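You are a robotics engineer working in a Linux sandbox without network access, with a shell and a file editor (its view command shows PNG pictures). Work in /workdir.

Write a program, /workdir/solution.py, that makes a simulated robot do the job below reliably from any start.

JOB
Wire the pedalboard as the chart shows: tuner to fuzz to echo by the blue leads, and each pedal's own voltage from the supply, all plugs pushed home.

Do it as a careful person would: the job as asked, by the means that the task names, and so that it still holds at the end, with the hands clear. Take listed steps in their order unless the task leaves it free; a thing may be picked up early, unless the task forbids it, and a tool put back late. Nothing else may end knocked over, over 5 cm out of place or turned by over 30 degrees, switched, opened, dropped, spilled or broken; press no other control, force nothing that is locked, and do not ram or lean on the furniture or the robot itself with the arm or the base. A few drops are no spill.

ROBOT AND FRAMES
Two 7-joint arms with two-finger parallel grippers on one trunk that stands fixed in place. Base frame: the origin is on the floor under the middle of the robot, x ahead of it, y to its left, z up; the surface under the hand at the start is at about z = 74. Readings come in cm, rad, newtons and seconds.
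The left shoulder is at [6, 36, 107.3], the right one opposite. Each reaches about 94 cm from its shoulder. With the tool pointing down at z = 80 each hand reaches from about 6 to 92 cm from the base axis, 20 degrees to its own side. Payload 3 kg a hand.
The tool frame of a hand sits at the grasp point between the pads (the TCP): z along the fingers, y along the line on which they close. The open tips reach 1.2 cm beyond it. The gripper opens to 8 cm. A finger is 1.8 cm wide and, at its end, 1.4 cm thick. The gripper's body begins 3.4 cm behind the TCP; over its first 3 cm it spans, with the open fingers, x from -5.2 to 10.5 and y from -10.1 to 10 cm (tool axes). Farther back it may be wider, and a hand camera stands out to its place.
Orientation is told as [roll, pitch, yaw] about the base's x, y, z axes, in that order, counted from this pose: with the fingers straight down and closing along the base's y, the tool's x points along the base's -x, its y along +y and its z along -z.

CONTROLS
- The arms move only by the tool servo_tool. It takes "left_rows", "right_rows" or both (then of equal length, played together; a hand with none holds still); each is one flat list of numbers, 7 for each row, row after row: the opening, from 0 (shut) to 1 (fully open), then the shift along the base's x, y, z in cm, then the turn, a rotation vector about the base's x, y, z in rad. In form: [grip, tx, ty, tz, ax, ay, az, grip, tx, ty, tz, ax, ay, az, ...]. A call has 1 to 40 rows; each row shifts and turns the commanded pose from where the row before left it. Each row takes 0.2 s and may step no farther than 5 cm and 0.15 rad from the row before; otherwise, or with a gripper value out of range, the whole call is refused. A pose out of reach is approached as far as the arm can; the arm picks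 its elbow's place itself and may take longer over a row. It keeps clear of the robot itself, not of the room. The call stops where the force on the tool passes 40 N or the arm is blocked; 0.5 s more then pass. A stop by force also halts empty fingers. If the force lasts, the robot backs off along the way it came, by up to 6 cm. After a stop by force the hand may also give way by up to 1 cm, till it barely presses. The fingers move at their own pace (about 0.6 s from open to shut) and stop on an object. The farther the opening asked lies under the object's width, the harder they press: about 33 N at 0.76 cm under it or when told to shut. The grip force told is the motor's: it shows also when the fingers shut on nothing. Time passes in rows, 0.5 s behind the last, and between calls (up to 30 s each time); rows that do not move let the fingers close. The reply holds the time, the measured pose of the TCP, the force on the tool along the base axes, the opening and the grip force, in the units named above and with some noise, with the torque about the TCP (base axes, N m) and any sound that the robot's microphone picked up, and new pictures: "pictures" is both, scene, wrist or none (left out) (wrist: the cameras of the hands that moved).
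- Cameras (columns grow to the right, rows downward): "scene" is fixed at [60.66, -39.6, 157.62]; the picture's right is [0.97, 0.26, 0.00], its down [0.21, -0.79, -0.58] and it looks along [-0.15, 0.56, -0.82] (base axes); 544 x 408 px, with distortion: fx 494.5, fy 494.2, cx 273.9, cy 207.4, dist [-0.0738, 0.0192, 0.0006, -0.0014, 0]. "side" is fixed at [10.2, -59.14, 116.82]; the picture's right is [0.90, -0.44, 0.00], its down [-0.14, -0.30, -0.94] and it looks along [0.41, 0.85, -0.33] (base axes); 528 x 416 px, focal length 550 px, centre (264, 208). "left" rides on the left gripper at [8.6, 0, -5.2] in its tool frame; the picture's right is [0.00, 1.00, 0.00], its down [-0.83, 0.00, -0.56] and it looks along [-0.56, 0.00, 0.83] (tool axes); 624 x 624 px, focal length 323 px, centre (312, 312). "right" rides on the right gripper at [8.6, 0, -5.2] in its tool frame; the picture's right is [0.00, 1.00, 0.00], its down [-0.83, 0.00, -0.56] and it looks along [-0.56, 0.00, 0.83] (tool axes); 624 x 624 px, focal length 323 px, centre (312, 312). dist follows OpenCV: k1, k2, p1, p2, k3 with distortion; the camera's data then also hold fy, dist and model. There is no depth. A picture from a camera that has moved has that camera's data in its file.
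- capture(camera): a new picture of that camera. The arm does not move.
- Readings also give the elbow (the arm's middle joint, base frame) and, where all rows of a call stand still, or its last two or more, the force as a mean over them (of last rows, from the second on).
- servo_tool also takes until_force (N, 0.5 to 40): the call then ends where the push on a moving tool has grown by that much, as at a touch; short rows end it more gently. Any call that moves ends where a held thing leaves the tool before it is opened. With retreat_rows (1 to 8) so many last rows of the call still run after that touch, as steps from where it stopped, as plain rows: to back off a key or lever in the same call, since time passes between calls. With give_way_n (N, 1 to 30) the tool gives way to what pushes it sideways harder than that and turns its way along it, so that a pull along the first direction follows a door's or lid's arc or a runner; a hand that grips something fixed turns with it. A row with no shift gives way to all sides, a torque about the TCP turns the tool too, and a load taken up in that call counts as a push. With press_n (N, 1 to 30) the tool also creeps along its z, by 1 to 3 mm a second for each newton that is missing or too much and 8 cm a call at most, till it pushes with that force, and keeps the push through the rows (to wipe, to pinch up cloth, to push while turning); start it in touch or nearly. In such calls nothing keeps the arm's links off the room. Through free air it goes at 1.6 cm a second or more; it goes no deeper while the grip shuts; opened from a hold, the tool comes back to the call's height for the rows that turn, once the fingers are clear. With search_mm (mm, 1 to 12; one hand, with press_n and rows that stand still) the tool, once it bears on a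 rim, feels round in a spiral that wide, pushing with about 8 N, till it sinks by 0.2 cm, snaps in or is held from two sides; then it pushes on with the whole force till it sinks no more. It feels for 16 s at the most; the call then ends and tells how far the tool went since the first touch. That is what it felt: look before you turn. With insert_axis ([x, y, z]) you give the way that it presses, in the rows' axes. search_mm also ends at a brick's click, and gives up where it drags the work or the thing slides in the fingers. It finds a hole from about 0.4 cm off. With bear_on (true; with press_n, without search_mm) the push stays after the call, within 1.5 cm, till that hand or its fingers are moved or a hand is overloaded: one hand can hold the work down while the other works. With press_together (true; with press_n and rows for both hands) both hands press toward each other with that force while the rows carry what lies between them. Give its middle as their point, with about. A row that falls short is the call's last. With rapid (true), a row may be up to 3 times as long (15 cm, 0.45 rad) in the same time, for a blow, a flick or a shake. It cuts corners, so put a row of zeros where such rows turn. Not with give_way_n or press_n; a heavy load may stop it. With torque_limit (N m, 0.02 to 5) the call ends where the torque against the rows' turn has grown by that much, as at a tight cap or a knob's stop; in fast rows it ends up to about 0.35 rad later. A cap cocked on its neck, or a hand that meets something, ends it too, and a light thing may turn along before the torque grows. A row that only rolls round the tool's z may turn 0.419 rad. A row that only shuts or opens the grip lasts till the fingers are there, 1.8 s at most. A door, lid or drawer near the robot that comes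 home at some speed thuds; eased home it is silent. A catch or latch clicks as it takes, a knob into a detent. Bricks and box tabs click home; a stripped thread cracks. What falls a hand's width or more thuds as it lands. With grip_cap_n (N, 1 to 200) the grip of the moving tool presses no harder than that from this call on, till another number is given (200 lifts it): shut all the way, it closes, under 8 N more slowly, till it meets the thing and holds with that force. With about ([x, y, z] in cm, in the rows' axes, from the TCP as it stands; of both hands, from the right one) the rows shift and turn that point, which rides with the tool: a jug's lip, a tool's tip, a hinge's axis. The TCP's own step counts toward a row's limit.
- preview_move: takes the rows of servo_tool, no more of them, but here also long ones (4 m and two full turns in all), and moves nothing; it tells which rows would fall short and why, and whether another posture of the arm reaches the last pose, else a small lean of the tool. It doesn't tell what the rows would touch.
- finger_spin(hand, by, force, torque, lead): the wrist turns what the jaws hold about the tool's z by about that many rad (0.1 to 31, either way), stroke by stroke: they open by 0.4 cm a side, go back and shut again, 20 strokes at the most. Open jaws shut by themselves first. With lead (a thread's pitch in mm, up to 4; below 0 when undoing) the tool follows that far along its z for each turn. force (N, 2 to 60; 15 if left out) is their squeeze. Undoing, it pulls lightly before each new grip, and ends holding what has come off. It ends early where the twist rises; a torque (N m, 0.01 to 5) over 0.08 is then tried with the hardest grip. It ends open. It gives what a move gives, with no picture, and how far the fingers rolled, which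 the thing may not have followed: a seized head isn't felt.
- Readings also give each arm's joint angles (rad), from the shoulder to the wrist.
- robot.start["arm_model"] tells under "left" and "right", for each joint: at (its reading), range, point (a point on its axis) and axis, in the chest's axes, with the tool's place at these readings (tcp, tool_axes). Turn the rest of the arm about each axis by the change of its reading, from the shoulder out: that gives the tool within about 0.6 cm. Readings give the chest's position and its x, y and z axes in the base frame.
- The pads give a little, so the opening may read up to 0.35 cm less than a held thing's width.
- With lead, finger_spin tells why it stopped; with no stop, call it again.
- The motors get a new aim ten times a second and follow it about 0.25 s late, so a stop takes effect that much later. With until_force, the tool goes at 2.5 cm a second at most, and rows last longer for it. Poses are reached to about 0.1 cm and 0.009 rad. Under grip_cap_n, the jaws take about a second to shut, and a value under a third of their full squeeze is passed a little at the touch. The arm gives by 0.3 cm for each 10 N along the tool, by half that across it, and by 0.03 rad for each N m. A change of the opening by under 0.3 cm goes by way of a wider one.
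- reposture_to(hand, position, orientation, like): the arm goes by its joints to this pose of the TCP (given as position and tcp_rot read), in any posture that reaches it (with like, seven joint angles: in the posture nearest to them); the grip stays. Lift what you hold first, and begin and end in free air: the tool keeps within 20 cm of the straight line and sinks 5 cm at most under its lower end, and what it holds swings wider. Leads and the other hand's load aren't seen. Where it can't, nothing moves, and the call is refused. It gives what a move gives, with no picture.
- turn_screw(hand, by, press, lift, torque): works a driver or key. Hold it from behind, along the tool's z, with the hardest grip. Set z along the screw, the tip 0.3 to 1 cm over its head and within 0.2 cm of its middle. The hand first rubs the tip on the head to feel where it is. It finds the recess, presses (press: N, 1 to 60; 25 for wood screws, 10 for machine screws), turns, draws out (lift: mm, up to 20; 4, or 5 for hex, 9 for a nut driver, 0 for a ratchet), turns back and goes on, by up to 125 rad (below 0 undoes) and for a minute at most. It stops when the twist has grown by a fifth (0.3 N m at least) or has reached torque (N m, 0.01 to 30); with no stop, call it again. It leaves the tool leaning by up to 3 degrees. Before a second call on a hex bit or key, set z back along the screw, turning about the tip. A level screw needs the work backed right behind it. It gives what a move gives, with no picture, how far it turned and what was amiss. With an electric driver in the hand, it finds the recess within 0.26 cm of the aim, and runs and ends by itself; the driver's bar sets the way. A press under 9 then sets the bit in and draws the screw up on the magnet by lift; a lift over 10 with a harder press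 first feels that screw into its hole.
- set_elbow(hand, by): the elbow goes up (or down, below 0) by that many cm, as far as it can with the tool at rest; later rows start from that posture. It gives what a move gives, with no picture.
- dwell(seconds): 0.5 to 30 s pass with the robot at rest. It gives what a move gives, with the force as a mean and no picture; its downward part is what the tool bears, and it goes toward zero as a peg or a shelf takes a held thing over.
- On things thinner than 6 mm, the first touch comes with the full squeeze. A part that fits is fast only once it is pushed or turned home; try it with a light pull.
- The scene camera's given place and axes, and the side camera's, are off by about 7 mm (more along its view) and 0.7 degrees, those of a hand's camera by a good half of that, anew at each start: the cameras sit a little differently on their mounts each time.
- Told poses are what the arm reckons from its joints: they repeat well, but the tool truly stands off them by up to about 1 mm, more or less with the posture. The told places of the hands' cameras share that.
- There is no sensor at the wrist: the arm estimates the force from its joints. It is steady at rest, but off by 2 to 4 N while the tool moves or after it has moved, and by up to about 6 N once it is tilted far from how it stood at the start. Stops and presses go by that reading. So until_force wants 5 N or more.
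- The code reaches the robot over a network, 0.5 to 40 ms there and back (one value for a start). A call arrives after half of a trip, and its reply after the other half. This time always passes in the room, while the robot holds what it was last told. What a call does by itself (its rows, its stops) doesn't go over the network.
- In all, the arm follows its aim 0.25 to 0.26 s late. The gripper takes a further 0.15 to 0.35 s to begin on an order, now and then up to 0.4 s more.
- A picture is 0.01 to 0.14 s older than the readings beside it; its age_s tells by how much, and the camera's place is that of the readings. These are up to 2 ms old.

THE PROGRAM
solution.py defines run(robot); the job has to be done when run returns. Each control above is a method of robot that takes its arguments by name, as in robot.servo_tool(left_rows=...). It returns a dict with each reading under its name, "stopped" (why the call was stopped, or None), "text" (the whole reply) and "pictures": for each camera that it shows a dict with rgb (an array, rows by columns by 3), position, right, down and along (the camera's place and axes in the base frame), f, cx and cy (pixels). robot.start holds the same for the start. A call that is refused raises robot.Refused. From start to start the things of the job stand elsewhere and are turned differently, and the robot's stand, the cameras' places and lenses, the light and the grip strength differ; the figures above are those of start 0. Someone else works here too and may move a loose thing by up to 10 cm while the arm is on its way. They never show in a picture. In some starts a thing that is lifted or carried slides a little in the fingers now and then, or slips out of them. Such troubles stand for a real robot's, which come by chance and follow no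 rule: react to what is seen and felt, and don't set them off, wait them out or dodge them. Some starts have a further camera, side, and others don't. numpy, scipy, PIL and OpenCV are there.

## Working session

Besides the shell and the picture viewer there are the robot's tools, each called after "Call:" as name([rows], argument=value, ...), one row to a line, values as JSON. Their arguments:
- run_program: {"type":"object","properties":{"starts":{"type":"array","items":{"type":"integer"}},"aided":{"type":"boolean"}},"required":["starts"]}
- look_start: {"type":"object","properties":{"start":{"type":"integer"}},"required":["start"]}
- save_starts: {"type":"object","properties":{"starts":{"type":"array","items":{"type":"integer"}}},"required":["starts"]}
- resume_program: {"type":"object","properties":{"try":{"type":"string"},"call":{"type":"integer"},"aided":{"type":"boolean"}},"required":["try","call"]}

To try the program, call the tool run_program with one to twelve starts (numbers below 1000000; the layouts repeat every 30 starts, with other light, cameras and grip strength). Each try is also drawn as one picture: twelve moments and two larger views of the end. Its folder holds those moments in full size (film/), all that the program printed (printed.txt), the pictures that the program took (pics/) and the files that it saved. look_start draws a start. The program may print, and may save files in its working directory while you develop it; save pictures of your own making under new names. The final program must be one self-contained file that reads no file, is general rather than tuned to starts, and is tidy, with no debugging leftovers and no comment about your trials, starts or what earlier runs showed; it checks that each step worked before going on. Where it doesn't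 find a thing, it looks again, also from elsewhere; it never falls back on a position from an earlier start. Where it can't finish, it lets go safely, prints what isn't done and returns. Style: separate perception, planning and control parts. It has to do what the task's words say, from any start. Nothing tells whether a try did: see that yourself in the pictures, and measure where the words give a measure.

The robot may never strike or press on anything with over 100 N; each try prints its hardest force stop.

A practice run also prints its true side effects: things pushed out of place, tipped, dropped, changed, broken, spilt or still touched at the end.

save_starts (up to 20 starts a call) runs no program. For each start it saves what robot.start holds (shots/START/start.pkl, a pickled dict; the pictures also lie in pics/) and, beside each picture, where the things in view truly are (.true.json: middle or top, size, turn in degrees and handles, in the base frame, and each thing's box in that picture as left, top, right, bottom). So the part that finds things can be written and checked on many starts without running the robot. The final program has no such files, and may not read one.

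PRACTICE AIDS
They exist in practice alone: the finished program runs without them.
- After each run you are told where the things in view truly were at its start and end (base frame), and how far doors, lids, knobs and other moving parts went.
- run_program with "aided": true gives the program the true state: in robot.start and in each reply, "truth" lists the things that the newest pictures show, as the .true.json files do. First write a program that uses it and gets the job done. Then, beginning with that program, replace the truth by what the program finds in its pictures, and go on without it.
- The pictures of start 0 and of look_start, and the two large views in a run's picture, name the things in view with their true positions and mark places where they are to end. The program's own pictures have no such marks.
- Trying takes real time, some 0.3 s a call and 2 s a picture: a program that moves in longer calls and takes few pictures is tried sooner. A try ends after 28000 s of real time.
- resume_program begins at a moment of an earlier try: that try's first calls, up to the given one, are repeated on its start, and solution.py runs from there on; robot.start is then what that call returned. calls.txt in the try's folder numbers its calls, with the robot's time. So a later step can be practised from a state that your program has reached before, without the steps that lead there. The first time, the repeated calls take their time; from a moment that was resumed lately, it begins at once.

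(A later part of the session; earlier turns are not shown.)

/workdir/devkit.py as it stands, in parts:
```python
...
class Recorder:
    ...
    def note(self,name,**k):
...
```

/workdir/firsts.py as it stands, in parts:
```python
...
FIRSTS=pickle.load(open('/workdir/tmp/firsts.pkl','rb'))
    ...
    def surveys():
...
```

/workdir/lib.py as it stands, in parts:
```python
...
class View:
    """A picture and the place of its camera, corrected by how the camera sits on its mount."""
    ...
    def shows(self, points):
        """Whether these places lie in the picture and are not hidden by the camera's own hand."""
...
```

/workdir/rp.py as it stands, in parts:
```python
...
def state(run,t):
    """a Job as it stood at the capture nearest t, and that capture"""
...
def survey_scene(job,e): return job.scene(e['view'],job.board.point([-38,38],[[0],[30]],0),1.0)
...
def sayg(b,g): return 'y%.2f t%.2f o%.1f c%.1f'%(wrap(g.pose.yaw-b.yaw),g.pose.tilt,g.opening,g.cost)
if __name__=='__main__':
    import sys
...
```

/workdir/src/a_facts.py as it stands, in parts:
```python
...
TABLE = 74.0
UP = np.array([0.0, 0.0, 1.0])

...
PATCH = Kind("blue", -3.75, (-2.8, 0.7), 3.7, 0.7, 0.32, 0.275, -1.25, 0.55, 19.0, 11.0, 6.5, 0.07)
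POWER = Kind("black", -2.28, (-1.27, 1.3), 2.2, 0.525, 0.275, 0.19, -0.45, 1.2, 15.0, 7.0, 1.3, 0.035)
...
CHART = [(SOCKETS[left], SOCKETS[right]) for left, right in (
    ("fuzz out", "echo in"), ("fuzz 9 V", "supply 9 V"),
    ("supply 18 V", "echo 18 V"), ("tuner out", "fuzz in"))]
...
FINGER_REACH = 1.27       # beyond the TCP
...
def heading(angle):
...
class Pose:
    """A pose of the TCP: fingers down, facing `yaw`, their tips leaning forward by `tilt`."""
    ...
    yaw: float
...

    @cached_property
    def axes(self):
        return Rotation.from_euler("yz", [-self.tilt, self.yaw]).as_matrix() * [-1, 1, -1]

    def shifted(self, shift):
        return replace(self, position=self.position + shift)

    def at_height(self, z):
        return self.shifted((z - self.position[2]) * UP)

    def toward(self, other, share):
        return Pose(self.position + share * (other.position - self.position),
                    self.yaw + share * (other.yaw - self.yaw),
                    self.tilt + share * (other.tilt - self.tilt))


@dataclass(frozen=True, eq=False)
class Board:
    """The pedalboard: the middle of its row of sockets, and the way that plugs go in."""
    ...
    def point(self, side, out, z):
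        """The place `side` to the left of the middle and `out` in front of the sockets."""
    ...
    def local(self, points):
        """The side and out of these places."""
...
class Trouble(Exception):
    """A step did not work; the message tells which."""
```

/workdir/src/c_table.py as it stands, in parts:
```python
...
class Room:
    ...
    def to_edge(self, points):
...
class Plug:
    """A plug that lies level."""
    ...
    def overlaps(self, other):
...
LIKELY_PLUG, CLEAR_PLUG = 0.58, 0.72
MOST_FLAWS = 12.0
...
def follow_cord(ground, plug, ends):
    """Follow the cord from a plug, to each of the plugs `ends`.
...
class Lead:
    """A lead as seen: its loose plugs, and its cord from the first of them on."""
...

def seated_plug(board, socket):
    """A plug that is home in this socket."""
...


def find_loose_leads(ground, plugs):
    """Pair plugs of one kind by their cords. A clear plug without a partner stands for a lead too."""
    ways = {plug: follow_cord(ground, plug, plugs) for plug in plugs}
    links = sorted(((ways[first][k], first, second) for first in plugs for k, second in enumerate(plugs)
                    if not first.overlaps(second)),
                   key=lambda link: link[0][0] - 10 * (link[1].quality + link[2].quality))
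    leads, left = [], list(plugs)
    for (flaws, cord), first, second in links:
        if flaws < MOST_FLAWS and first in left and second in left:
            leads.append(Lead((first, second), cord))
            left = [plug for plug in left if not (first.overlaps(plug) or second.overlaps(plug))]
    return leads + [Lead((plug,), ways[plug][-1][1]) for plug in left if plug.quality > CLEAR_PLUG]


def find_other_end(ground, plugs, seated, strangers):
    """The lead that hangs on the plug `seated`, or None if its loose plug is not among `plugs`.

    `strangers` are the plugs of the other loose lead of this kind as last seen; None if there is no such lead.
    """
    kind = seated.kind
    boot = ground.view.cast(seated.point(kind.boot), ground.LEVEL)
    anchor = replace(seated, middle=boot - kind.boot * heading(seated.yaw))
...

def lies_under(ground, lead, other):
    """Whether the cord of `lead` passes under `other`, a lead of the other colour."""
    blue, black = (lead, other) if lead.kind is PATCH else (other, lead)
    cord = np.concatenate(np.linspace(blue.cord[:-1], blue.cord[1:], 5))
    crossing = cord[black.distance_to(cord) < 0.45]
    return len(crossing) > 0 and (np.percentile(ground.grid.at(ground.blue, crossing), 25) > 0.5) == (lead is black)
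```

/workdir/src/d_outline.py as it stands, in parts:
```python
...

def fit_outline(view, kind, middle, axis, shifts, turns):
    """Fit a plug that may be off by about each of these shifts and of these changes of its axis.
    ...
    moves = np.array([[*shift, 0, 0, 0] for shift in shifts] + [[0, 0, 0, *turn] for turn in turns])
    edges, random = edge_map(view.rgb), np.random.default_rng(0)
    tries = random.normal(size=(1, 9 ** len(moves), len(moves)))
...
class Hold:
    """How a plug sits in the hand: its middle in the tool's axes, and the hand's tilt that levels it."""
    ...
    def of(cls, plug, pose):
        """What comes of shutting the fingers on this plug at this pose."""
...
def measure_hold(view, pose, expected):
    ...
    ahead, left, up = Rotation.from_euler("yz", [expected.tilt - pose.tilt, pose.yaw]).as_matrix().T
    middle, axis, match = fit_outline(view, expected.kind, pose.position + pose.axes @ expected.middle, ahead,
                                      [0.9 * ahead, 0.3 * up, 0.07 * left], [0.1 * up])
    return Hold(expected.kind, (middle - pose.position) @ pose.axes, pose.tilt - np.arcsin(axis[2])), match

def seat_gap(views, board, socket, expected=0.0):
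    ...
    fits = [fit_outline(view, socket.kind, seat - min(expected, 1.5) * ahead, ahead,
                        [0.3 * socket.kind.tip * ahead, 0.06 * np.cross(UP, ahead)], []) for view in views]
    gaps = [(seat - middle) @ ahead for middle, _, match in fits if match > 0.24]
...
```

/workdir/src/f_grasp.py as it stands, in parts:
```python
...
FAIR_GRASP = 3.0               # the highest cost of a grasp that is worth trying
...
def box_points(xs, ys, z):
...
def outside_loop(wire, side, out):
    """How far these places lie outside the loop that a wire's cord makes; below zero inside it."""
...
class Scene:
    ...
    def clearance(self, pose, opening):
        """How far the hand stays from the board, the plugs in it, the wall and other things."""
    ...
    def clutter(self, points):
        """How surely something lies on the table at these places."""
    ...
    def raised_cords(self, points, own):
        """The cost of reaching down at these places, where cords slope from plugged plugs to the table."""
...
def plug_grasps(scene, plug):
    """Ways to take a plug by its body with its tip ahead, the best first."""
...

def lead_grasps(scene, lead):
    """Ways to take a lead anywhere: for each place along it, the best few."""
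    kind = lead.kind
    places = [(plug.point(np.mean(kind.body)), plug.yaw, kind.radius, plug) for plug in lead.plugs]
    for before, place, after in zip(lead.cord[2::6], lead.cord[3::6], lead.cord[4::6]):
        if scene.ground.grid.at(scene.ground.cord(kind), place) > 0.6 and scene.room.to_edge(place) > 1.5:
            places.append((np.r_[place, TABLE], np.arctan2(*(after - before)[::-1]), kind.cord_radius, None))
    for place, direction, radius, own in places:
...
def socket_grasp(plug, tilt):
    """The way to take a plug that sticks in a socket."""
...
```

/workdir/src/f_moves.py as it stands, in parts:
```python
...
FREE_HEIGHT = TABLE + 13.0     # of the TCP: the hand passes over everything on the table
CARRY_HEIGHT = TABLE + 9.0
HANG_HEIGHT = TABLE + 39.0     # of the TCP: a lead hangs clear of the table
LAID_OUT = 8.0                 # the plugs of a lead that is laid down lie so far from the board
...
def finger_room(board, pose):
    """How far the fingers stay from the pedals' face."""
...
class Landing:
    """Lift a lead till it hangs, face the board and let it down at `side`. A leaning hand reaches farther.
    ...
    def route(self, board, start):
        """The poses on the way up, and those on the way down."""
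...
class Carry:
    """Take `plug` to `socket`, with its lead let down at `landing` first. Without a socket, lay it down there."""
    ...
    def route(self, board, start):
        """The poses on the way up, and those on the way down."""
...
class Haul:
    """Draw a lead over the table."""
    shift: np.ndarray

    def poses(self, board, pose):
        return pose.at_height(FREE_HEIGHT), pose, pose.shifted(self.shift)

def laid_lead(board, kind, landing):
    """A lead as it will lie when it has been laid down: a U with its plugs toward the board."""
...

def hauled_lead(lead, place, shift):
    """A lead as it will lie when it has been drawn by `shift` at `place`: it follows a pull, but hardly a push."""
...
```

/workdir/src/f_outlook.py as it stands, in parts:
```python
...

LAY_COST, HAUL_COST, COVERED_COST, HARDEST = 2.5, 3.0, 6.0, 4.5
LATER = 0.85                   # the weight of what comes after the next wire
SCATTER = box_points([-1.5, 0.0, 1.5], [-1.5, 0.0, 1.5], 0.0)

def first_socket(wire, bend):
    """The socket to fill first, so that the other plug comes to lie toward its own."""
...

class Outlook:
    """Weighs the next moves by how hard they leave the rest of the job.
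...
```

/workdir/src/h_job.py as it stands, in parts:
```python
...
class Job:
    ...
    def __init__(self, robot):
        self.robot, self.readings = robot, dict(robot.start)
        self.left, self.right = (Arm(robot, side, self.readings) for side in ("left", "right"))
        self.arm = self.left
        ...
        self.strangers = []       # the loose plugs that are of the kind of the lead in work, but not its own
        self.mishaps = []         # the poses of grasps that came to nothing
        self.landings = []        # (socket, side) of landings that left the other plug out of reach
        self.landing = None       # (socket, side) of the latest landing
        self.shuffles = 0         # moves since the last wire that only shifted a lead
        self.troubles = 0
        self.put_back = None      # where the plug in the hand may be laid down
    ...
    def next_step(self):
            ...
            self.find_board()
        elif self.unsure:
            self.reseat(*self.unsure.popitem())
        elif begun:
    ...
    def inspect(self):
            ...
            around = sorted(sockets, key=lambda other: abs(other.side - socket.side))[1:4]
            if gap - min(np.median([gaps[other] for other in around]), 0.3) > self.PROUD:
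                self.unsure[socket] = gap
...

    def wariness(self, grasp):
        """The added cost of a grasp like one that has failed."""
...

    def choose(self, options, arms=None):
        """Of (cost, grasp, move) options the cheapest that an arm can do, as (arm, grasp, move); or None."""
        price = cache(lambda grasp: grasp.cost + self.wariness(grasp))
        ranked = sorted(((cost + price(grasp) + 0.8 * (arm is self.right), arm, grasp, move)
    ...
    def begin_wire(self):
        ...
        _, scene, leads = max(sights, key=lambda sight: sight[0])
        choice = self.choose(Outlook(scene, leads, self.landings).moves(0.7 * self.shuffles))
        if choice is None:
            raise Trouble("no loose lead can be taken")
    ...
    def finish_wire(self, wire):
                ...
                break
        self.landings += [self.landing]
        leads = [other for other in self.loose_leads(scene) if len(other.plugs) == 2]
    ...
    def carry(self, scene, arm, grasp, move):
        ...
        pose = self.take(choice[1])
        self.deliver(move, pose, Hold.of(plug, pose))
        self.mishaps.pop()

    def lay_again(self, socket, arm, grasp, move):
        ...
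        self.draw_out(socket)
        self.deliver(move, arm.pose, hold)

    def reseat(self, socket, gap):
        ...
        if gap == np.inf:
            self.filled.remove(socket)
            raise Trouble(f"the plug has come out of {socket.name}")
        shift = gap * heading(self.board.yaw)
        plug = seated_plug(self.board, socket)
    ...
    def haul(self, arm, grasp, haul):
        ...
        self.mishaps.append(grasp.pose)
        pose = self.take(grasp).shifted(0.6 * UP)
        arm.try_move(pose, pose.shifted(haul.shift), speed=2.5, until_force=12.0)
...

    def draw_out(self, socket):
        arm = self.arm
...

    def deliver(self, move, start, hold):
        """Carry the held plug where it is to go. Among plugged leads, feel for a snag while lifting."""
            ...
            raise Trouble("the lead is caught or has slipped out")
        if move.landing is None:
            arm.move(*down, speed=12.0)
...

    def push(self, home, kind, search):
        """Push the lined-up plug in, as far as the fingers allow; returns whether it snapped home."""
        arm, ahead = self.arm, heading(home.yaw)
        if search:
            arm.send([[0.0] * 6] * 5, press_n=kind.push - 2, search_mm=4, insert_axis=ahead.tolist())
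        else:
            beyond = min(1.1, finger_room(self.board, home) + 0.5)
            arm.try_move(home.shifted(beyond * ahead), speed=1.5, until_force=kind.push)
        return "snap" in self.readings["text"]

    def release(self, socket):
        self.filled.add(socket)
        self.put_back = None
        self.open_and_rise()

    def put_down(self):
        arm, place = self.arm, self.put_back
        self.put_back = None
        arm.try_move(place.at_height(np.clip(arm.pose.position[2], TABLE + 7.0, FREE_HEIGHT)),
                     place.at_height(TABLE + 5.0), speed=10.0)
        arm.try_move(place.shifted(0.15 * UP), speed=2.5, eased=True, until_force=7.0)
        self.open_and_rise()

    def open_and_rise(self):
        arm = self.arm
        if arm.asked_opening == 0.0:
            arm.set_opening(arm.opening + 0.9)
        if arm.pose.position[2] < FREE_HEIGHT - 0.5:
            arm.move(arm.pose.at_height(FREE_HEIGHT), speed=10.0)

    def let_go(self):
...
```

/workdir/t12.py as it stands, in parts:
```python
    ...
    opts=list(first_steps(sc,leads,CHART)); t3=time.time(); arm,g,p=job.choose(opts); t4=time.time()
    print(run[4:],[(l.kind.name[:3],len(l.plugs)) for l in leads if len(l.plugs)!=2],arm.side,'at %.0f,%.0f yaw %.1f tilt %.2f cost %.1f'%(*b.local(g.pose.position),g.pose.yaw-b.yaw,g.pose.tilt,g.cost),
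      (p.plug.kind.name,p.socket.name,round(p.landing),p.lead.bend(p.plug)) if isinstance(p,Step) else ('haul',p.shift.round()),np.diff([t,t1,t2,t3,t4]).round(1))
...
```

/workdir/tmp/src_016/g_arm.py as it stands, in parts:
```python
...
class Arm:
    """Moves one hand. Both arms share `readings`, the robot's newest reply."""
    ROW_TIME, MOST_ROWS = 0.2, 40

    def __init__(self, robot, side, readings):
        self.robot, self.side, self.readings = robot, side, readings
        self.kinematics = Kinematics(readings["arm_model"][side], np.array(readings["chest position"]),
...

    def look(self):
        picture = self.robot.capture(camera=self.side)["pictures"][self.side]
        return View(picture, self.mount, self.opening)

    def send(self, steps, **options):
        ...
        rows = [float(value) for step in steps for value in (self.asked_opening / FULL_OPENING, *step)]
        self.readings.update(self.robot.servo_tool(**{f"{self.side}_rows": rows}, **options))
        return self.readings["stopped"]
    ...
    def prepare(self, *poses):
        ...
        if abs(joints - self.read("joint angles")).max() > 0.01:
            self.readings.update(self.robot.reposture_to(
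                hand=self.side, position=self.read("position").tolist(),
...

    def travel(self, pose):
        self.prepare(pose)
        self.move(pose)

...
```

View /workdir/tmp/a.png

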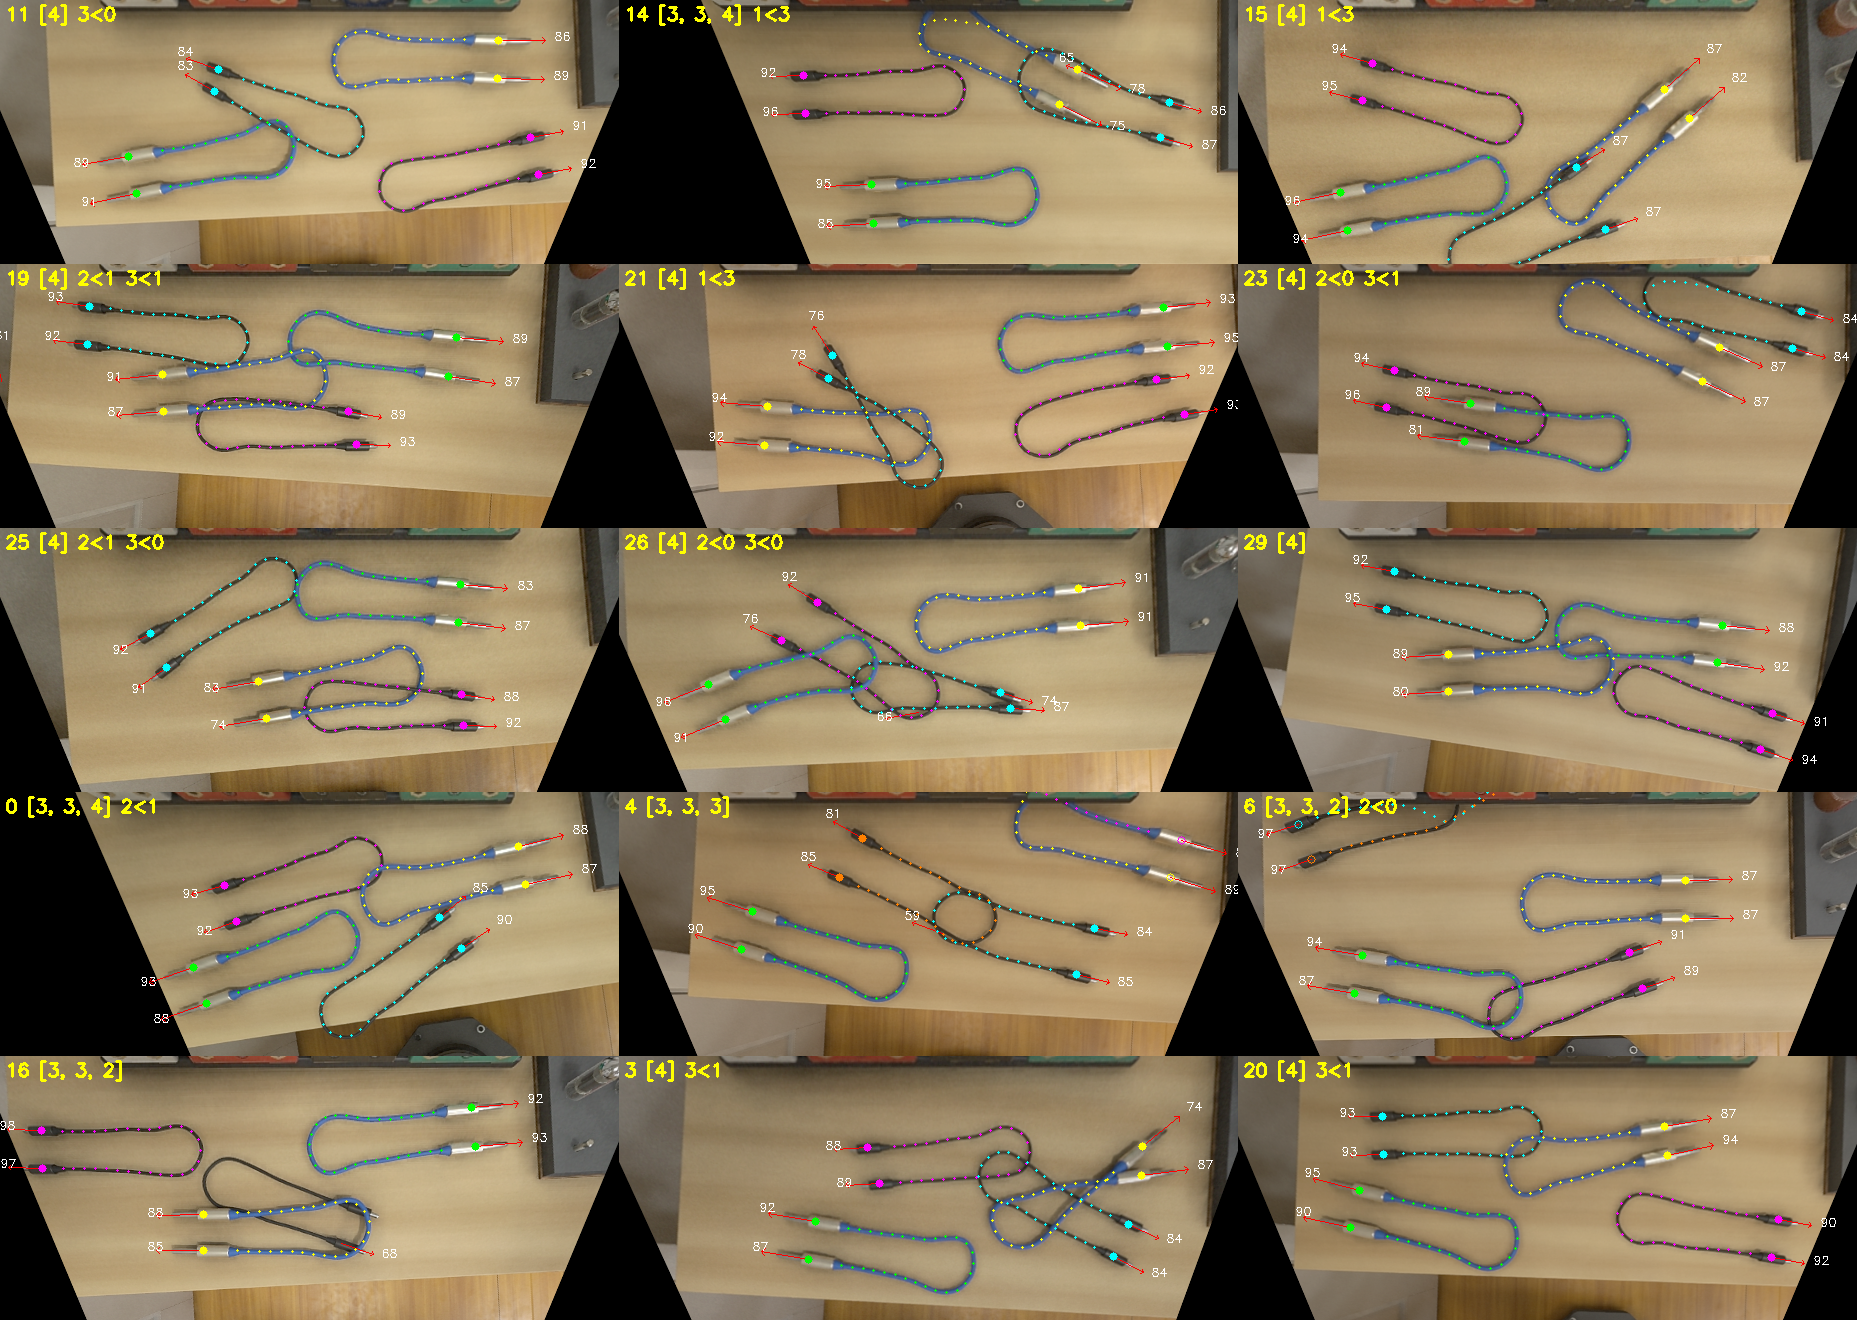

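```bash
cd /workdir && PYTHONPATH=tmp python - <<'E'
from sub import *
between('c_table.py','''    @cached_property
    def spine(self):''','def seated_plug','''    @cached_property
    def spine(self):
        """Places close together along its middle line."""
        plugs = [plug.point(np.arange(self.kind.boot, self.kind.body[1], 0.15))[:, :2] for plug in self.plugs]
        return np.concatenate([*np.linspace(self.cord[:-1], self.cord[1:], 4, endpoint=False), *plugs, self.cord[-1:]])

    @cached_property
    def tree(self):
        return cKDTree(self.spine)

    def gap(self, points):
        """How far these places lie outside the lead, as seen from above."""
        points = np.insert(points[..., :2], 2, 0.0, axis=-1)
        return np.minimum.reduce([self.tree.query(points[..., :2])[0] - self.kind.cord_radius,
                                  *(plug.gap(points) for plug in self.plugs)])


''')
between('c_table.py','def find_loose_leads','def find_other_end','''def find_loose_leads(ground, plugs):
    """Pair plugs of one kind by their cords. A plug without a partner stands for a lead if it or its cord is clear."""
    ways = {plug: follow_cord(ground, plug, plugs) for plug in plugs}
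    links = sorted(((ways[first][k], first, second) for first in plugs for k, second in enumerate(plugs)
                    if not first.overlaps(second)),
                   key=lambda link: link[0][0] - 10 * (link[1].quality + link[2].quality))
    leads, left = [], list(plugs)
    for (flaws, cord), first, second in links:
        lenience = 2.0 if min(first.quality, second.quality) > CLEAR_PLUG + 0.08 else 1.0
        if flaws < lenience * MOST_FLAWS and first in left and second in left:
            leads.append(Lead((first, second), cord))
            left = [plug for plug in left if not (first.overlaps(plug) or second.overlaps(plug))]
    for plug in left:
        flaws, cord = ways[plug][-1]
        known = any(np.median(lead.gap(cord)) < 0.3 or lead.plugs[0].overlaps(plug) for lead in leads)
        if not known and (plug.quality > CLEAR_PLUG or flaws < MOST_FLAWS / 2):
            leads.append(Lead((plug,), cord))
    return leads


''')
between('c_table.py','def lies_under',None,'''def lies_under(ground, lead, other):
    """Whether `other`, a lead of the other colour, lies on `lead` somewhere."""
    blue, black = (lead, other) if lead.kind is PATCH else (other, lead)
    crossing = black.spine[blue.gap(black.spine) < -0.1]
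    hidden = ground.grid.at(cv2.dilate(ground.black, np.ones((3, 3))), crossing) < 0.5
    return len(crossing) > 1 and (hidden.mean() > 0.15 if lead is black else hidden.mean() < 0.3)
''')
# hold fit: the plug pivots where it is gripped
between('d_outline.py','def fit_outline','    edges, random','''def fit_outline(view, kind, middle, axis, moves):
    """Fit a plug that may be off by about each of these moves: a shift of its middle and a change of its axis.

    Many guesses climb side by side while the edges sharpen. Returns the middle, the axis and how well it shows.
    """
    moves = np.reshape(moves, (-1, 6))
''')
between('d_outline.py','''    middle, axis, match = fit_outline(view, expected.kind''','    return Hold(expected','''    pivot = 0.1 * np.outer([-expected.middle[0], 1.0], up)
    middle, axis, match = fit_outline(view, expected.kind, pose.position + pose.axes @ expected.middle + 0.05 * up, ahead,
                                      [(0.9 * ahead, STILL), (0.12 * up, STILL), (0.07 * left, STILL), pivot])
''')
sub('d_outline.py','[0.3 * socket.kind.tip * ahead, 0.06 * np.cross(UP, ahead)], []) for view in views]','[(0.3 * socket.kind.tip * ahead, STILL), (0.06 * np.cross(UP, ahead), STILL)])\n            for view in views]')
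sub('a_facts.py','UP = np.array([0.0, 0.0, 1.0])','UP, STILL = np.array([0.0, 0.0, 1.0]), np.zeros(3)')

between('f_grasp.py','def lead_grasps','    for before','''def lead_grasps(scene, lead):
    """Ways to take a lead anywhere: for each place along it, the best few."""
    kind = lead.kind
    places = [(plug.point(np.mean(kind.body)), plug.yaw, kind.radius, plug) for plug in lead.plugs]
    if kind is PATCH:
        places += [(plug.point(kind.tip - 1.0), plug.yaw, kind.shaft_radius, plug) for plug in lead.plugs]
''')
sub('f_grasp.py','zip(lead.cord[2::6], lead.cord[3::6], lead.cord[4::6])','zip(lead.cord[1::4], lead.cord[2::4], lead.cord[3::4])')
between('f_moves.py','def laid_lead','def hauled_lead','''def laid_lead(board, kind, side):
    """A lead as it will lie when it has been laid down: a U with its plugs toward the board."""
    start = LAID_OUT - kind.boot
    leg, arc = np.arange(start, start + 13.0, 0.6), np.linspace(0, np.pi, 12)
    cord = board.point(side + 2.6 * np.r_[1 + 0 * leg, np.cos(arc), -1 + 0 * leg],
                       np.r_[leg, start + 13.0 + 2.6 * np.sin(arc), leg[::-1]], 0.0)
    plugs = (Plug(kind, board.point(side + offset, LAID_OUT + 0.5, TABLE), board.yaw) for offset in (2.6, -2.6))
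    return Lead(tuple(plugs), cord[:, :2])


''')
sub('f_moves.py','''    shift: np.ndarray

    def poses(self, board, pose):''','''    shift: np.ndarray

    def poses(self, _, pose):''')
sub('f_moves.py','HANG_HEIGHT = ','SHED_HEIGHT = TABLE + 22.0     # of the TCP: the loop of a finished wire cannot stay on a finger\nHANG_HEIGHT = ')

between('f_outlook.py','LAY_COST, HAUL_COST','SCATTER =','''LAY_COST, HAUL_COST, TRAP_COST, COVERED_COST, HARDEST = 1.6, 2.0, 2.5, 6.0, 4.5
SLOTS = (-22.0, -16.0, -5.0, 7.0, 14.0, 20.0, 25.0)      # where along the board leads may be laid down
''')
between('f_outlook.py','class Outlook:',None,'''class Memory:
    """What has been tried, so that it is not tried the same way again."""

    def __init__(self):
        self.mishaps = []         # the poses of grasps that came to nothing
        self.landings = []        # (socket, side) of landings after which the other plug could not be taken
        self.shuffles = 0         # moves since the last finished wire that only shifted a lead

    def price(self, grasp):
        return grasp.cost + sum(0.7 + 1.3 * (abs(pose.yaw - grasp.pose.yaw) < 0.25) for pose in self.mishaps
                                if np.linalg.norm(pose.position - grasp.pose.position) < 1.5)

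    def failed_landings(self, socket):
        return [side for first, side in self.landings if first is socket]


class Outlook:
    """Weighs the next moves by how hard they leave the rest of the job.

    A plug is hard to take among the raised cords of finished wires, and a lead should not be lifted
    from under a wire or another lead. So it may pay to lay a lead aside first.
    """

    def __init__(self, scene, leads, memory):
        self.scene, self.board, self.wired = scene, scene.board, scene.wires
        self.leads, self.memory = frozenset(leads), memory
        self.slots = {laid_lead(self.board, kind, side): side for kind in (PATCH, POWER) for side in SLOTS
                      if scene.clearance(Landing(side, 0).laid(self.board, 0.0), 8.0) > 0.3}
        for name in ("room_cost", "loop_cost", "crowd_cost", "resting_plug", "resting_cost", "landings",
                     "trap_cost", "touches", "cover_cost", "remainder"):
            setattr(self, name, cache(getattr(self, name)))

    # ---- How hard a plug is to take; its place is known to within `doubt` times SCATTER ----

    def room_cost(self, plug, doubt):
        place = plug.point(plug.kind.hold) * [1, 1, 0] + (TABLE + FINGER_REACH) * UP
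        slant = next((abs(slant) for slant, tilt in product((0.0, -0.45, 0.45, -0.85, 0.85), (0.0, 0.26))
                      if self.scene.clearance(Pose(place, plug.yaw + slant, tilt), 3.0) > 0.35), 2.0)
        return 1.8 * slant ** 2 + max(2.0 + 3.0 * doubt - self.scene.room.to_edge(plug.middle), 0)

    def loop_cost(self, plug, doubt, wire):
        side, out = self.board.local(plug.point([[plug.kind.hold], [plug.kind.boot]]) + doubt * SCATTER)
        outside = outside_loop(wire, side, out)
        return (np.interp(abs(outside), [1.8, 3.5], [4.5, 0.0]) * np.interp(out, [12.0, 17.0], [1.0, 0.5])
                + (1.0 + 2.0 * doubt) * (outside < 0)).mean()

    def crowd_cost(self, plug, doubt, lead):
        kind, own = plug.kind, plug in lead.plugs
        places = plug.point(kind.hold) + (0.0 if own else doubt) * SCATTER
        cords = 0.0 if own else np.interp(lead.gap(places) - kind.radius, [1.0, 2.2], [1.0, 0.0])
        plugs = sum(np.interp(other.gap(places) - kind.radius, [1.2, 1.7, 2.3], [HARDEST, 1.2, 0.0])
                    for other in lead.plugs if other is not plug)
        return np.mean(cords * (0.8 if kind is PATCH else 1.4) + plugs)

    def spot_cost(self, plug, doubt, wired, leads):
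        return (self.room_cost(plug, doubt) + sum(self.loop_cost(plug, doubt, wire) for wire in wired)
                + sum(self.crowd_cost(plug, doubt, lead) for lead in leads))

    def spot_costs(self, lead, wired, others):
        doubt = 0.0 if lead in self.leads else 0.7
        return [self.spot_cost(plug, doubt, wired, (lead, *others)) for plug in lead.plugs]

    # ---- How hard a lead is to lift and to let down ----

    def trap_cost(self, lead, wire):
        outside = outside_loop(wire, *self.board.local(np.insert(lead.spine, 2, 0.0, axis=1)))
        return np.interp(outside.min(), [-1.5, 1.0], [TRAP_COST, 0.0])

    def touches(self, lead, other):
        return other.gap(lead.spine).min() < (0.0 if {lead, other} <= self.leads else 1.0)

    def cover_cost(self, lead, other):
        if not self.touches(lead, other):
            return 0.0
        if not {lead, other} <= self.leads:
            return 0.5 if other in self.leads else COVERED_COST
        return COVERED_COST * (0.3 if lead.kind is other.kind else lies_under(self.scene.ground, lead, other))

    def lift_cost(self, lead, wired, others):
        return (sum(self.trap_cost(lead, wire) for wire in wired) + sum(self.cover_cost(lead, other) for other in others)
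                + 5.0 * max(0.85 - lead.plugs[0].quality, 0))

    def resting_plug(self, socket, offset):
        kind = socket.kind
        return Plug(kind, self.board.point(socket.side + offset, kind.rests, TABLE),
                    self.board.yaw + kind.splay * offset)

    def resting_cost(self, wire, offset, wired):
        socket = first_socket(wire, offset)
        side = socket.side + offset - np.sign(offset) * socket.kind.drift
        return (self.spot_cost(self.resting_plug(socket, offset), 1.0, wired, ()) + 0.12 * abs(abs(offset) - 13.5)
                + order_cost(wire, wired)
                + sum(0.6 + 1.2 * (abs(side - old) < 2.5) for old in self.memory.failed_landings(socket))), side

    def landings(self, wire, bend, wired, others):
        """Where to let down the lead for this wire: (cost, side), the best first."""
        options = []
        for offset in (9.0, 10.5, 12.0, 13.5, 15.0, 16.5, 18.0):
            cost, side = self.resting_cost(wire, bend * offset, wired)
            plug = self.resting_plug(first_socket(wire, bend), bend * offset)
            options.append((cost + sum(self.crowd_cost(plug, 1.0, other) for other in others), side))
        return sorted(options)

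    def remainder(self, wired, leads, lays):
        """The cost of the best way to wire these leads, laying at most so many of them aside."""
        totals = []
        for lead in leads:
            others = leads - {lead}
            wires = [wire for wire in CHART if wire not in wired and wire[0].kind is lead.kind]
            costs = [self.lift_cost(lead, wired, others) + min(spot, HARDEST)
                     for spot in self.spot_costs(lead, wired, others)]
            for wire in wires:
                totals.append(self.remainder(wired | {wire}, others, lays)
                              + min(cost + self.landings(wire, lead.bend(plug), wired, others)[0][0]
                                    for plug, cost in zip(lead.plugs, costs)))
            if wires and lays and lead in self.leads:
                totals += [min(costs) + LAY_COST + self.remainder(wired, others | {laid}, lays - 1)
                           for laid in self.slots if laid.kind is lead.kind
                           and not any(self.touches(laid, other) for other in others)
                           and not any(self.trap_cost(laid, wire) > 1.0 for wire in wired)]
        return min(totals, default=0.0)

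    # ---- The next moves, each as (cost, grasp, move) ----

    def carries(self, plug, grasps, cost, socket, side, bend):
        for lean in (0.0, 0.5):
            landing = Landing(side, bend, lean)
            end = landing.end(self.board, 0.0) if socket else landing.laid(self.board, 0.0)
            if self.scene.clearance(end, 3.0) > 0.8:
                carry = Carry(plug, socket, landing)
                yield from ((cost + 0.6 * lean, grasp, carry) for grasp in grasps)

    def beginnings(self, plug, grasps, bend, others, cost):
        """Ways to begin a wire with this plug."""
        for wire in CHART:
            if wire not in self.wired and wire[0].kind is plug.kind:
                later = self.remainder(self.wired | {wire}, others, 2)
                for landing_cost, side in self.landings(wire, bend, self.wired, others)[:4]:
                    yield from self.carries(plug, grasps, cost + landing_cost + later,
                                            first_socket(wire, bend), side, bend)

    def lays(self, plug, grasps, bend, others, cost):
        """Ways to lay a lead down anew by this plug."""
        for laid, side in self.slots.items():
            if laid.kind is plug.kind:
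                later = self.remainder(self.wired, others | {laid}, 1)
                yield from self.carries(plug, grasps, cost + LAY_COST + later, None, side, bend)

    def hauls(self, lead, others, cost):
        """Ways to draw a lead over the table, so that one of its plugs can be taken."""
        scene, fingers = self.scene, box_points(*[np.arange(-1.5, 1.6, 0.5)] * 2, 0.0)
        cost += (HAUL_COST + self.remainder(self.wired, self.leads, 2)
                 - min(*self.spot_costs(lead, self.wired, others), HARDEST))
        shifts = [length * heading(self.board.yaw + k * np.pi / 4) for length in (4.0, 8.0) for k in range(8)]
        for (place, grasps), shift in product(lead_grasps(scene, lead), shifts):
            moved, way = hauled_lead(lead, place, shift), np.linspace(0.2, 1, 5)[:, None] * shift
            grasps = [grasp for grasp in grasps if all(
                scene.clearance(grasp.pose.shifted(part + 0.6 * UP), grasp.opening) > 0.35 for part in way[::2])]
            ends = np.array([place + shift] + [plug.middle for plug in moved.plugs])
            if grasps and scene.room.to_edge(ends).min() > 2.5:
                swept = (place + way[:, None] + fingers).reshape(-1, 3)
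                total = (cost + 4.0 * (scene.clutter(swept) * (lead.gap(swept) > 0.6)).mean()
                         + scene.raised_cords(swept, None) + min(self.spot_costs(moved, self.wired, others))
                         + 0.1 * np.linalg.norm(shift) + 0.3 * max(shift @ heading(self.board.yaw), 0))
                yield from ((total, grasp, Haul(shift)) for grasp in grasps)

    def moves(self, desperate):
        """All ways to go on. Only a lead without a good grasp is hauled, unless there is no other way."""
        reluctance = 0.7 * max(self.memory.shuffles - 1, 0)
        for lead in self.leads:
            others, takable = self.leads - {lead}, False
            cost = self.lift_cost(lead, self.wired, others)
            for plug in lead.plugs:
                grasps = [grasp for grasp in plug_grasps(self.scene, plug) if self.memory.price(grasp) < FAIR_GRASP][:20]
                if grasps:
                    takable = True
                    yield from self.beginnings(plug, grasps, lead.bend(plug), others, cost)
                    yield from self.lays(plug, grasps, lead.bend(plug), others, cost + reluctance)
            if desperate or not takable:
                yield from self.hauls(lead, others, 0.5 * cost + reluctance)

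    def withdrawals(self, wire, socket):
        """Ways to go on by drawing out the only plug of this wire, which is in `socket`."""
        plug, bend = seated_plug(self.board, socket), 1 if socket is wire[1] else -1
        grasps = [socket_grasp(plug, tilt) for tilt in (0.0, 0.2)]
        yield from self.lays(plug, grasps, bend, self.leads, 0.0)
        if len(self.memory.failed_landings(socket)) < 2:
            yield from (option for option in self.beginnings(plug, grasps, bend, self.leads, 0.0)
                        if option[2].socket is socket)
''')

# arm: remember sounds
sub('g_arm.py','''    """Moves one hand. Both arms share `readings`, the robot's newest reply."""''','''    """Moves one hand. Both arms share `readings`, the robot's newest reply, and the `sounds` heard lately."""''')
sub('g_arm.py','''side, readings):
        self.robot, self.side, self.readings = robot, side, readings''','''side, readings, sounds):
        self.robot, self.side, self.readings, self.sounds = robot, side, readings, sounds''')
sub('g_arm.py','''    def look(self):
        picture = self.robot.capture(camera=self.side)["pictures"][self.side]
        return View(picture, self.mount, self.opening)
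''','''    def note(self, reply):
        self.readings.update(reply)
        self.sounds.update(sound for sound in ("snap", "pop") if sound in str(reply.get("heard", "")))

    def look(self):
        self.note(self.robot.capture(camera=self.side))
        return View(self.readings["pictures"][self.side], self.mount, self.opening)
''')
sub('g_arm.py','self.readings.update(self.robot.servo_tool(','self.note(self.robot.servo_tool(')
sub('g_arm.py','self.readings.update(self.robot.reposture_to(','self.note(self.robot.reposture_to(')

J='h_job.py'
sub(J,'''        self.robot, self.readings = robot, dict(robot.start)
        self.left, self.right = (Arm(robot, side, self.readings) for side in ("left", "right"))''','''        self.robot, self.readings, self.sounds = robot, dict(robot.start), set()
        self.left, self.right = (Arm(robot, side, self.readings, self.sounds) for side in ("left", "right"))''')
between(J,'        self.mishaps = []','        self.troubles = 0','''        self.memory = Memory()
        self.landing = None, 0.0  # the socket and the side of the latest landing
''')
sub(J,'''        elif self.unsure:
''','''        elif "pop" in self.sounds:
            print("A plug was heard to come out.")
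            self.sounds.clear()
            self.inspect()
        elif self.unsure:
''')
sub(J,"min(np.median([gaps[other] for other in around]), 0.3)","min(np.median([gaps[other] for other in around] or 0.0), 0.3)")
between(J,'    def wariness','    def choose','')
sub(J,"price = cache(lambda grasp: grasp.cost + self.wariness(grasp))","price = cache(self.memory.price)")
sub(J,'''        choice = self.choose(Outlook(scene, leads, self.landings).moves(0.7 * self.shuffles))
''','''        outlook = Outlook(scene, leads, self.memory)
        choice = self.choose(outlook.moves(desperate=False)) or self.choose(outlook.moves(desperate=True))
''')
between(J,'        self.landings += [self.landing]','        if choice is None','''        self.memory.landings.append(self.landing)
        leads = [other for other in self.loose_leads(scene) if len(other.plugs) == 2]
        outlook = Outlook(replace(scene, filled=scene.filled - {done}), leads, self.memory)
        choice = self.choose(outlook.withdrawals(wire, done))
''')
s=open('src/'+J).read().replace('self.mishaps','self.memory.mishaps').replace('self.shuffles','self.memory.shuffles'); open('src/'+J,'w').write(s)
sub(J,'''        self.deliver(move, pose, Hold.of(plug, pose))
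''','''        self.back_out(scene, plug.kind)
        self.deliver(move, Hold.of(plug, pose))
''')
sub(J,'self.deliver(move, arm.pose, hold)','self.deliver(move, hold)')
sub(J,'''        pose = self.take(grasp).shifted(0.6 * UP)''','''        pose = self.take(grasp).shifted(1.2 * UP)''')
sub(J,'''    def draw_out(self, socket):''','''    def back_out(self, scene, kind):
        """Draw the held plug backward, so that it comes out from under any cord before it is lifted."""
        arm = self.arm
        poses = (arm.pose.shifted(0.2 * UP - share * (kind.tip - kind.hold + 0.3) * heading(arm.pose.yaw))
                 for share in (1.0, 0.6))
        pose = next((pose for pose in poses if scene.clearance(pose, arm.opening) > 0.3), None)
        if pose:
            arm.try_move(arm.pose.shifted(0.2 * UP), pose, speed=2.5, until_force=8.0)

    def draw_out(self, socket):''')
sub(J,'''        self.filled.remove(socket)
        self.put_back = Landing''','''        self.filled.remove(socket)
        self.sounds.clear()
        self.put_back = Landing''')
between(J,'    def deliver','        if move.landing is None','''    def deliver(self, move, hold):
        """Carry the held plug where it is to go. Near plugged leads, feel for a snag while lifting."""
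        arm, start = self.arm, self.arm.pose
        up, down = move.route(self.board, start)
        if not any(self.filled.issuperset(wire) for wire in CHART):
            arm.move(*up, speed=12.0)
        elif arm.try_move(*up, speed=2.5, until_force=9.0):
            raise Trouble("the lead is caught or has slipped out")
''')
between(J,'    def push(self','    def put_down','''    def push(self, home, kind, search):
        """Push the lined-up plug in, as far as the fingers allow; returns whether it snapped home.

        A plug that has gone in askew is set straight by a little lowering or raising of the hand.
        """
        arm, ahead = self.arm, heading(home.yaw)
        deepest = home.shifted(min(1.3, finger_room(self.board, home) + 0.5) * ahead)
        self.sounds.discard("snap")
        if search:
            arm.send([[0.0] * 6] * 5, press_n=kind.push - 2, search_mm=4, insert_axis=ahead.tolist())
        else:
            arm.try_move(deepest, speed=1.5, until_force=kind.push)
        start = arm.pose
        for rise in (-0.3, 0.3):
            if "snap" not in self.sounds:
                eased = start.shifted(rise * UP - 0.25 * ahead)
                further = max((deepest.position - eased.position) @ ahead, 0.3)
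                arm.try_move(eased, eased.shifted(further * ahead), speed=1.5, until_force=kind.push)
                print("  rock", rise, "snap" in self.sounds)
        return "snap" in self.sounds

    def release(self, socket):
        self.filled.add(socket)
        self.put_back = None
        self.open_and_rise()

''')
sub(J,'''        if arm.pose.position[2] < FREE_HEIGHT - 0.5:
            arm.move(arm.pose.at_height(FREE_HEIGHT), speed=10.0)
''','''        for height, speed in ((FREE_HEIGHT, 10.0), (SHED_HEIGHT, 15.0)):
            pose = arm.pose.at_height(height)
            if arm.pose.position[2] < height - 0.5 and (height == FREE_HEIGHT or self.filled and arm.reaches(pose)):
                arm.travel(pose, speed) if height > FREE_HEIGHT else arm.move(pose, speed=speed)
''')
sub('g_arm.py','''    def travel(self, pose):
        self.prepare(pose)
        self.move(pose)''','''    def travel(self, pose, speed=22.0):
        self.prepare(pose)
        self.move(pose, speed=speed)''')
E
cat > t13.py <<'E'
from firsts import *
from rp import say,sayg,state,survey_scene
import time,io,contextlib
from multiprocessing import Pool
def tell(b,g,p):
    at='%.0f,%.0f '%b.local(g.pose.position)+'c%.1f'%g.cost
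    if isinstance(p,Haul): return 'HAUL w%.1f '%g.width+at+' by %.0f,%.0f'%b.local(b.origin+p.shift)
    return '%s %s>%s land %.0f%s'%(p.plug.kind.name,at,p.socket.name if p.socket else 'LAY',p.landing.side,' lean' if p.landing.lean else '')
def seq(o,b,wired,leads,lays):
    txt=[]
    while True:
        opts=[]
        for lead in leads:
            others=leads-{lead}; wires=[w for w in CHART if w not in wired and w[0].kind is lead.kind]; lift=o.lift_cost(lead,wired,others)
            for plug,spot in zip(lead.plugs,o.spot_costs(lead,wired,others)):
                spot=min(spot,HARDEST); at='(%.0f,%.0f)'%b.local(plug.middle)
                for w in wires:
                    la=o.landings(w,lead.bend(plug),wired,others)[0][0]
                    opts.append((lift+spot+la+o.remainder(wired|{w},others,lays),'%s%+d%s[%.1f %.1f %.1f]'%('BCDA'[CHART.index(w)],lead.bend(plug),at,spot,lift,la),wired|{w},others,lays))
                if wires and lays and lead in o.leads:
                    for laid,side in o.slots.items():
                        if laid.kind is lead.kind and not any(o.touches(laid,x) for x in others) and not any(o.trap_cost(laid,w)>1 for w in wired):
                            opts.append((lift+spot+LAY_COST+o.remainder(wired,others|{laid},lays-1),'lay%s>%.0f[%.1f %.1f]'%(at,side,spot,lift),wired,others|{laid},lays-1))
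        if not opts: return ' '.join(txt)
        _,t,wired,leads,lays=min(opts,key=lambda x:x[0]); txt.append(t)
def plan(job,scs):
    b=job.board; sights=[]
    for sc in scs:
        leads=job.loose_leads(sc); sights.append((sum(len(l.plugs)==2 for l in leads),sc,leads))
        if sights[-1][0]>=len(job.open_wires()): break
    _,sc,leads=max(sights,key=lambda s:s[0]); t=time.time()
    o=Outlook(sc,leads,job.memory); opts=list(o.moves(False)); c=job.choose(opts); t2=time.time()
    cost=c and [x[0]+x[1].cost for x in opts if x[1] is c[1] and x[2] is c[2]][0]
    out='%s %s %.0fs | '%(''.join(l.kind.name[2]+str(len(l.plugs)) for l in leads),c and '%s %.1f %s'%(c[0].side[0],cost,tell(b,*c[1:])),t2-t)
    if not c or isinstance(c[2],Haul): return out+seq(o,b,sc.wires,o.leads,2)
    others=o.leads-{l for l in leads if c[2].plug in l.plugs}
    if c[2].socket: return out+seq(o,b,sc.wires|{w for w in CHART if c[2].socket in w},others,2)
    return out+seq(o,b,sc.wires,others|{l for l,s in o.slots.items() if s==c[2].landing.side and l.kind is c[2].plug.kind},1)
def one(a):
    if ':' in a:
        run,t=a.split(':'); job,e=state(run,float(t)); return a+' '+plan(job,[survey_scene(job,e)])
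    job=first(int(a)); return a+' '+plan(job,job.surveys())
if __name__=='__main__':
    with Pool(2) as p:
        for line in p.imap(one,sys.argv[1:] or [str(n) for n in sorted(FIRSTS)]): print(line,flush=True)
E
python build.py; time python t13.py
```

```text
0 a2a2u2u2 l 8.7 blue -23,8 c1.0>LAY land 20 1s | C-1(8,12)[0.0 0.0 0.4] B-1(11,21)[0.0 2.5 2.4] D-1(-14,12)[0.0 0.4 0.2] A+1(17,8)[0.0 0.0 0.3]
1 a2a2u2u2 l 12.7 black -25,10 c0.7>LAY land 20 1s | B-1(-14,4)[4.5 0.0 0.1] D-1(9,10)[1.3 2.5 0.6] C+1(17,8)[0.0 0.5 0.2] A+1(16,18)[0.0 0.4 0.5]
2 a2a2u2u2 l 5.6 blue -16,9 c0.3>LAY land 14 1s | C-1(-13,16)[0.0 0.9 0.4] B-1(17,8)[0.8 1.0 0.4] D-1(25,12)[0.0 0.0 0.2] A+1(23,18)[0.0 0.0 0.0]
3 a2a2u2u2 l 11.4 HAUL w0.6 -12,13 c0.7 by -3,3 3s | C-1(5,12)[0.0 1.8 1.0] B-1(-24,11)[4.5 0.0 1.2] D-1(-22,16)[0.0 2.8 0.2] A+1(12,16)[0.0 0.9 0.3]
4 a2a2u2u1u1 l 13.1 black 9,8 c2.1>LAY land 14 1s | B+1(-27,7)[0.0 1.8 0.6] D-1(-18,13)[0.0 2.5 0.6] C+1(11,8)[0.0 0.5 0.2] A+1(19,11)[0.0 1.0 0.4]
5 a2a2u2u2 l 15.4 blue 15,18 c1.5>tuner out land 9 1s | lay(23,10)>20[0.4 2.5] lay(-13,8)>-16[4.5 0.0] C-1(-9,12)[0.0 0.0 0.4] B-1(-13,8)[0.0 0.0 0.4] D-1(23,8)[0.0 0.1 0.2]
6 a2a1a1u2u2 l 9.3 blue 19,16 c0.0>LAY land 14 1s | lay(26,5)>25[0.4 1.8] B+1(-15,12)[0.0 0.0 0.0] C+1(-11,20)[0.0 1.6 1.1] D-1(28,8)[0.5 0.0 0.6] A+1(11,9)[0.0 0.0 0.0]
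7 a2a2u2u2 l 6.1 black 16,11 c1.2>LAY land 20 1s | B+1(13,18)[0.0 0.0 0.0] C+1(17,8)[0.0 0.0 0.2] A+1(-25,11)[0.0 2.5 0.4] D-1(-23,19)[0.0 0.0 0.2]
8 a2a2u2u2 l 8.0 black -20,14 c0.4>LAY land 14 1s | lay(-17,8)>-22[1.3 0.0] C-1(4,14)[0.0 0.0 0.4] B-1(-19,8)[0.0 0.0 0.4] D-1(17,8)[0.0 0.5 0.2] A+1(14,16)[0.0 0.0 1.7]
9 a2a2u2u2 l 13.8 blue -8,12 c0.1>LAY land 25 1s | D+1(-9,19)[0.0 1.8 1.1] B+1(22,8)[3.7 0.5 1.1] C+1(14,5)[1.3 2.5 0.2] A+1(23,12)[0.0 0.0 0.0]
11 a2a2u2u2 l 13.3 HAUL w0.6 -3,6 c1.0 by -6,6 1s | lay(20,15)>20[0.0 0.0] lay(10,8)>7[3.4 0.1] B-1(-21,2)[4.5 0.0 0.1] C+1(4,8)[1.8 0.0 0.2] D-1(-24,13)[0.0 0.0 0.2] A+1(17,9)[0.0 0.0 0.1]
14 a2a2u2u2 l 12.7 black -25,13 c0.3>LAY land 20 2s | lay(-16,6)>-16[4.5 0.3] C-1(13,11)[0.4 0.0 0.4] A-1(-13,8)[0.0 0.0 2.6] B-1(6,23)[0.0 0.5 0.4] D-1(23,8)[0.0 0.1 0.2]
15 a2a2u2u2 l 6.8 black 20,9 c1.0>LAY land 20 1s | C+1(-6,23)[1.0 0.0 0.4] B-1(-13,8)[0.4 1.4 0.4] D-1(23,8)[0.0 0.5 0.2] A+1(23,19)[0.0 0.0 0.0]
16 a2a1u2u2 l 13.2 blue 10,19 c0.4>LAY land 20 1s | lay(-4,19)>7[0.0 0.8] B+1(-18,8)[1.3 0.0 0.2] C+1(4,8)[1.8 0.0 0.4] A+1(17,9)[0.7 0.5 1.2] D-1(29,10)[0.0 2.5 0.2]
19 a2a2u2u2 l 18.2 blue -14,10 c1.1>echo in land -4 1s | D-1(24,7)[0.4 0.0 2.6] lay(16,14)>20[0.4 2.5] C+1(-5,18)[2.4 3.6 0.2] A+1(17,8)[0.0 0.0 0.0]
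20 a2a2u2u2 l 7.8 blue -11,9 c1.6>LAY land -16 1s | C-1(18,9)[1.3 0.0 0.4] B-1(-13,8)[0.1 0.5 0.9] D-1(-25,16)[0.0 1.1 0.2] A+1(21,13)[0.0 0.0 0.2]
21 a2a2u2u2 l 8.2 black 10,8 c1.8>LAY land 14 1s | B+1(-26,7)[0.0 0.0 0.3] C+1(11,9)[0.0 0.5 0.2] D-1(-25,11)[0.0 0.0 0.2] A+1(18,14)[0.0 2.5 0.8]
23 a2a2u2u2 l 7.6 blue -16,10 c0.5>LAY land -16 1s | B-1(9,18)[0.8 0.0 0.2] C+1(17,10)[0.4 0.1 0.2] A+1(-19,9)[0.0 0.0 0.9] D-1(-28,3)[0.4 2.4 0.2]
25 a2a2u2u2 l 16.5 HAUL w0.6 -19,9 c0.7 by -3,3 1s | lay(16,13)>20[0.0 6.0] A-1(5,19)[0.0 0.5 1.2] C+1(-17,20)[0.0 0.0 0.7] B-1(-17,4)[4.5 2.5 0.4] D-1(23,8)[0.0 0.1 0.2]
26 a2a2u2u2 l 16.6 blue 23,15 c0.0>LAY land 25 1s | lay(16,10)>14[0.0 1.8] B+1(-17,9)[1.3 0.0 0.5] D-1(-8,16)[4.5 2.5 2.6] C+1(11,8)[0.0 0.0 0.2] A+1(22,8)[0.0 0.0 0.0]
29 a2a2u2u2 l 9.2 blue -18,13 c0.1>LAY land -16 1s | lay(18,7)>20[1.3 0.0] B+1(11,12)[0.0 0.0 0.0] C+1(17,8)[0.0 0.0 0.2] A+1(-19,9)[0.0 0.5 0.6] D-1(-25,18)[0.0 1.4 0.2]
real	0m24.263s
user	0m45.483s
sys	0m0.649s
```

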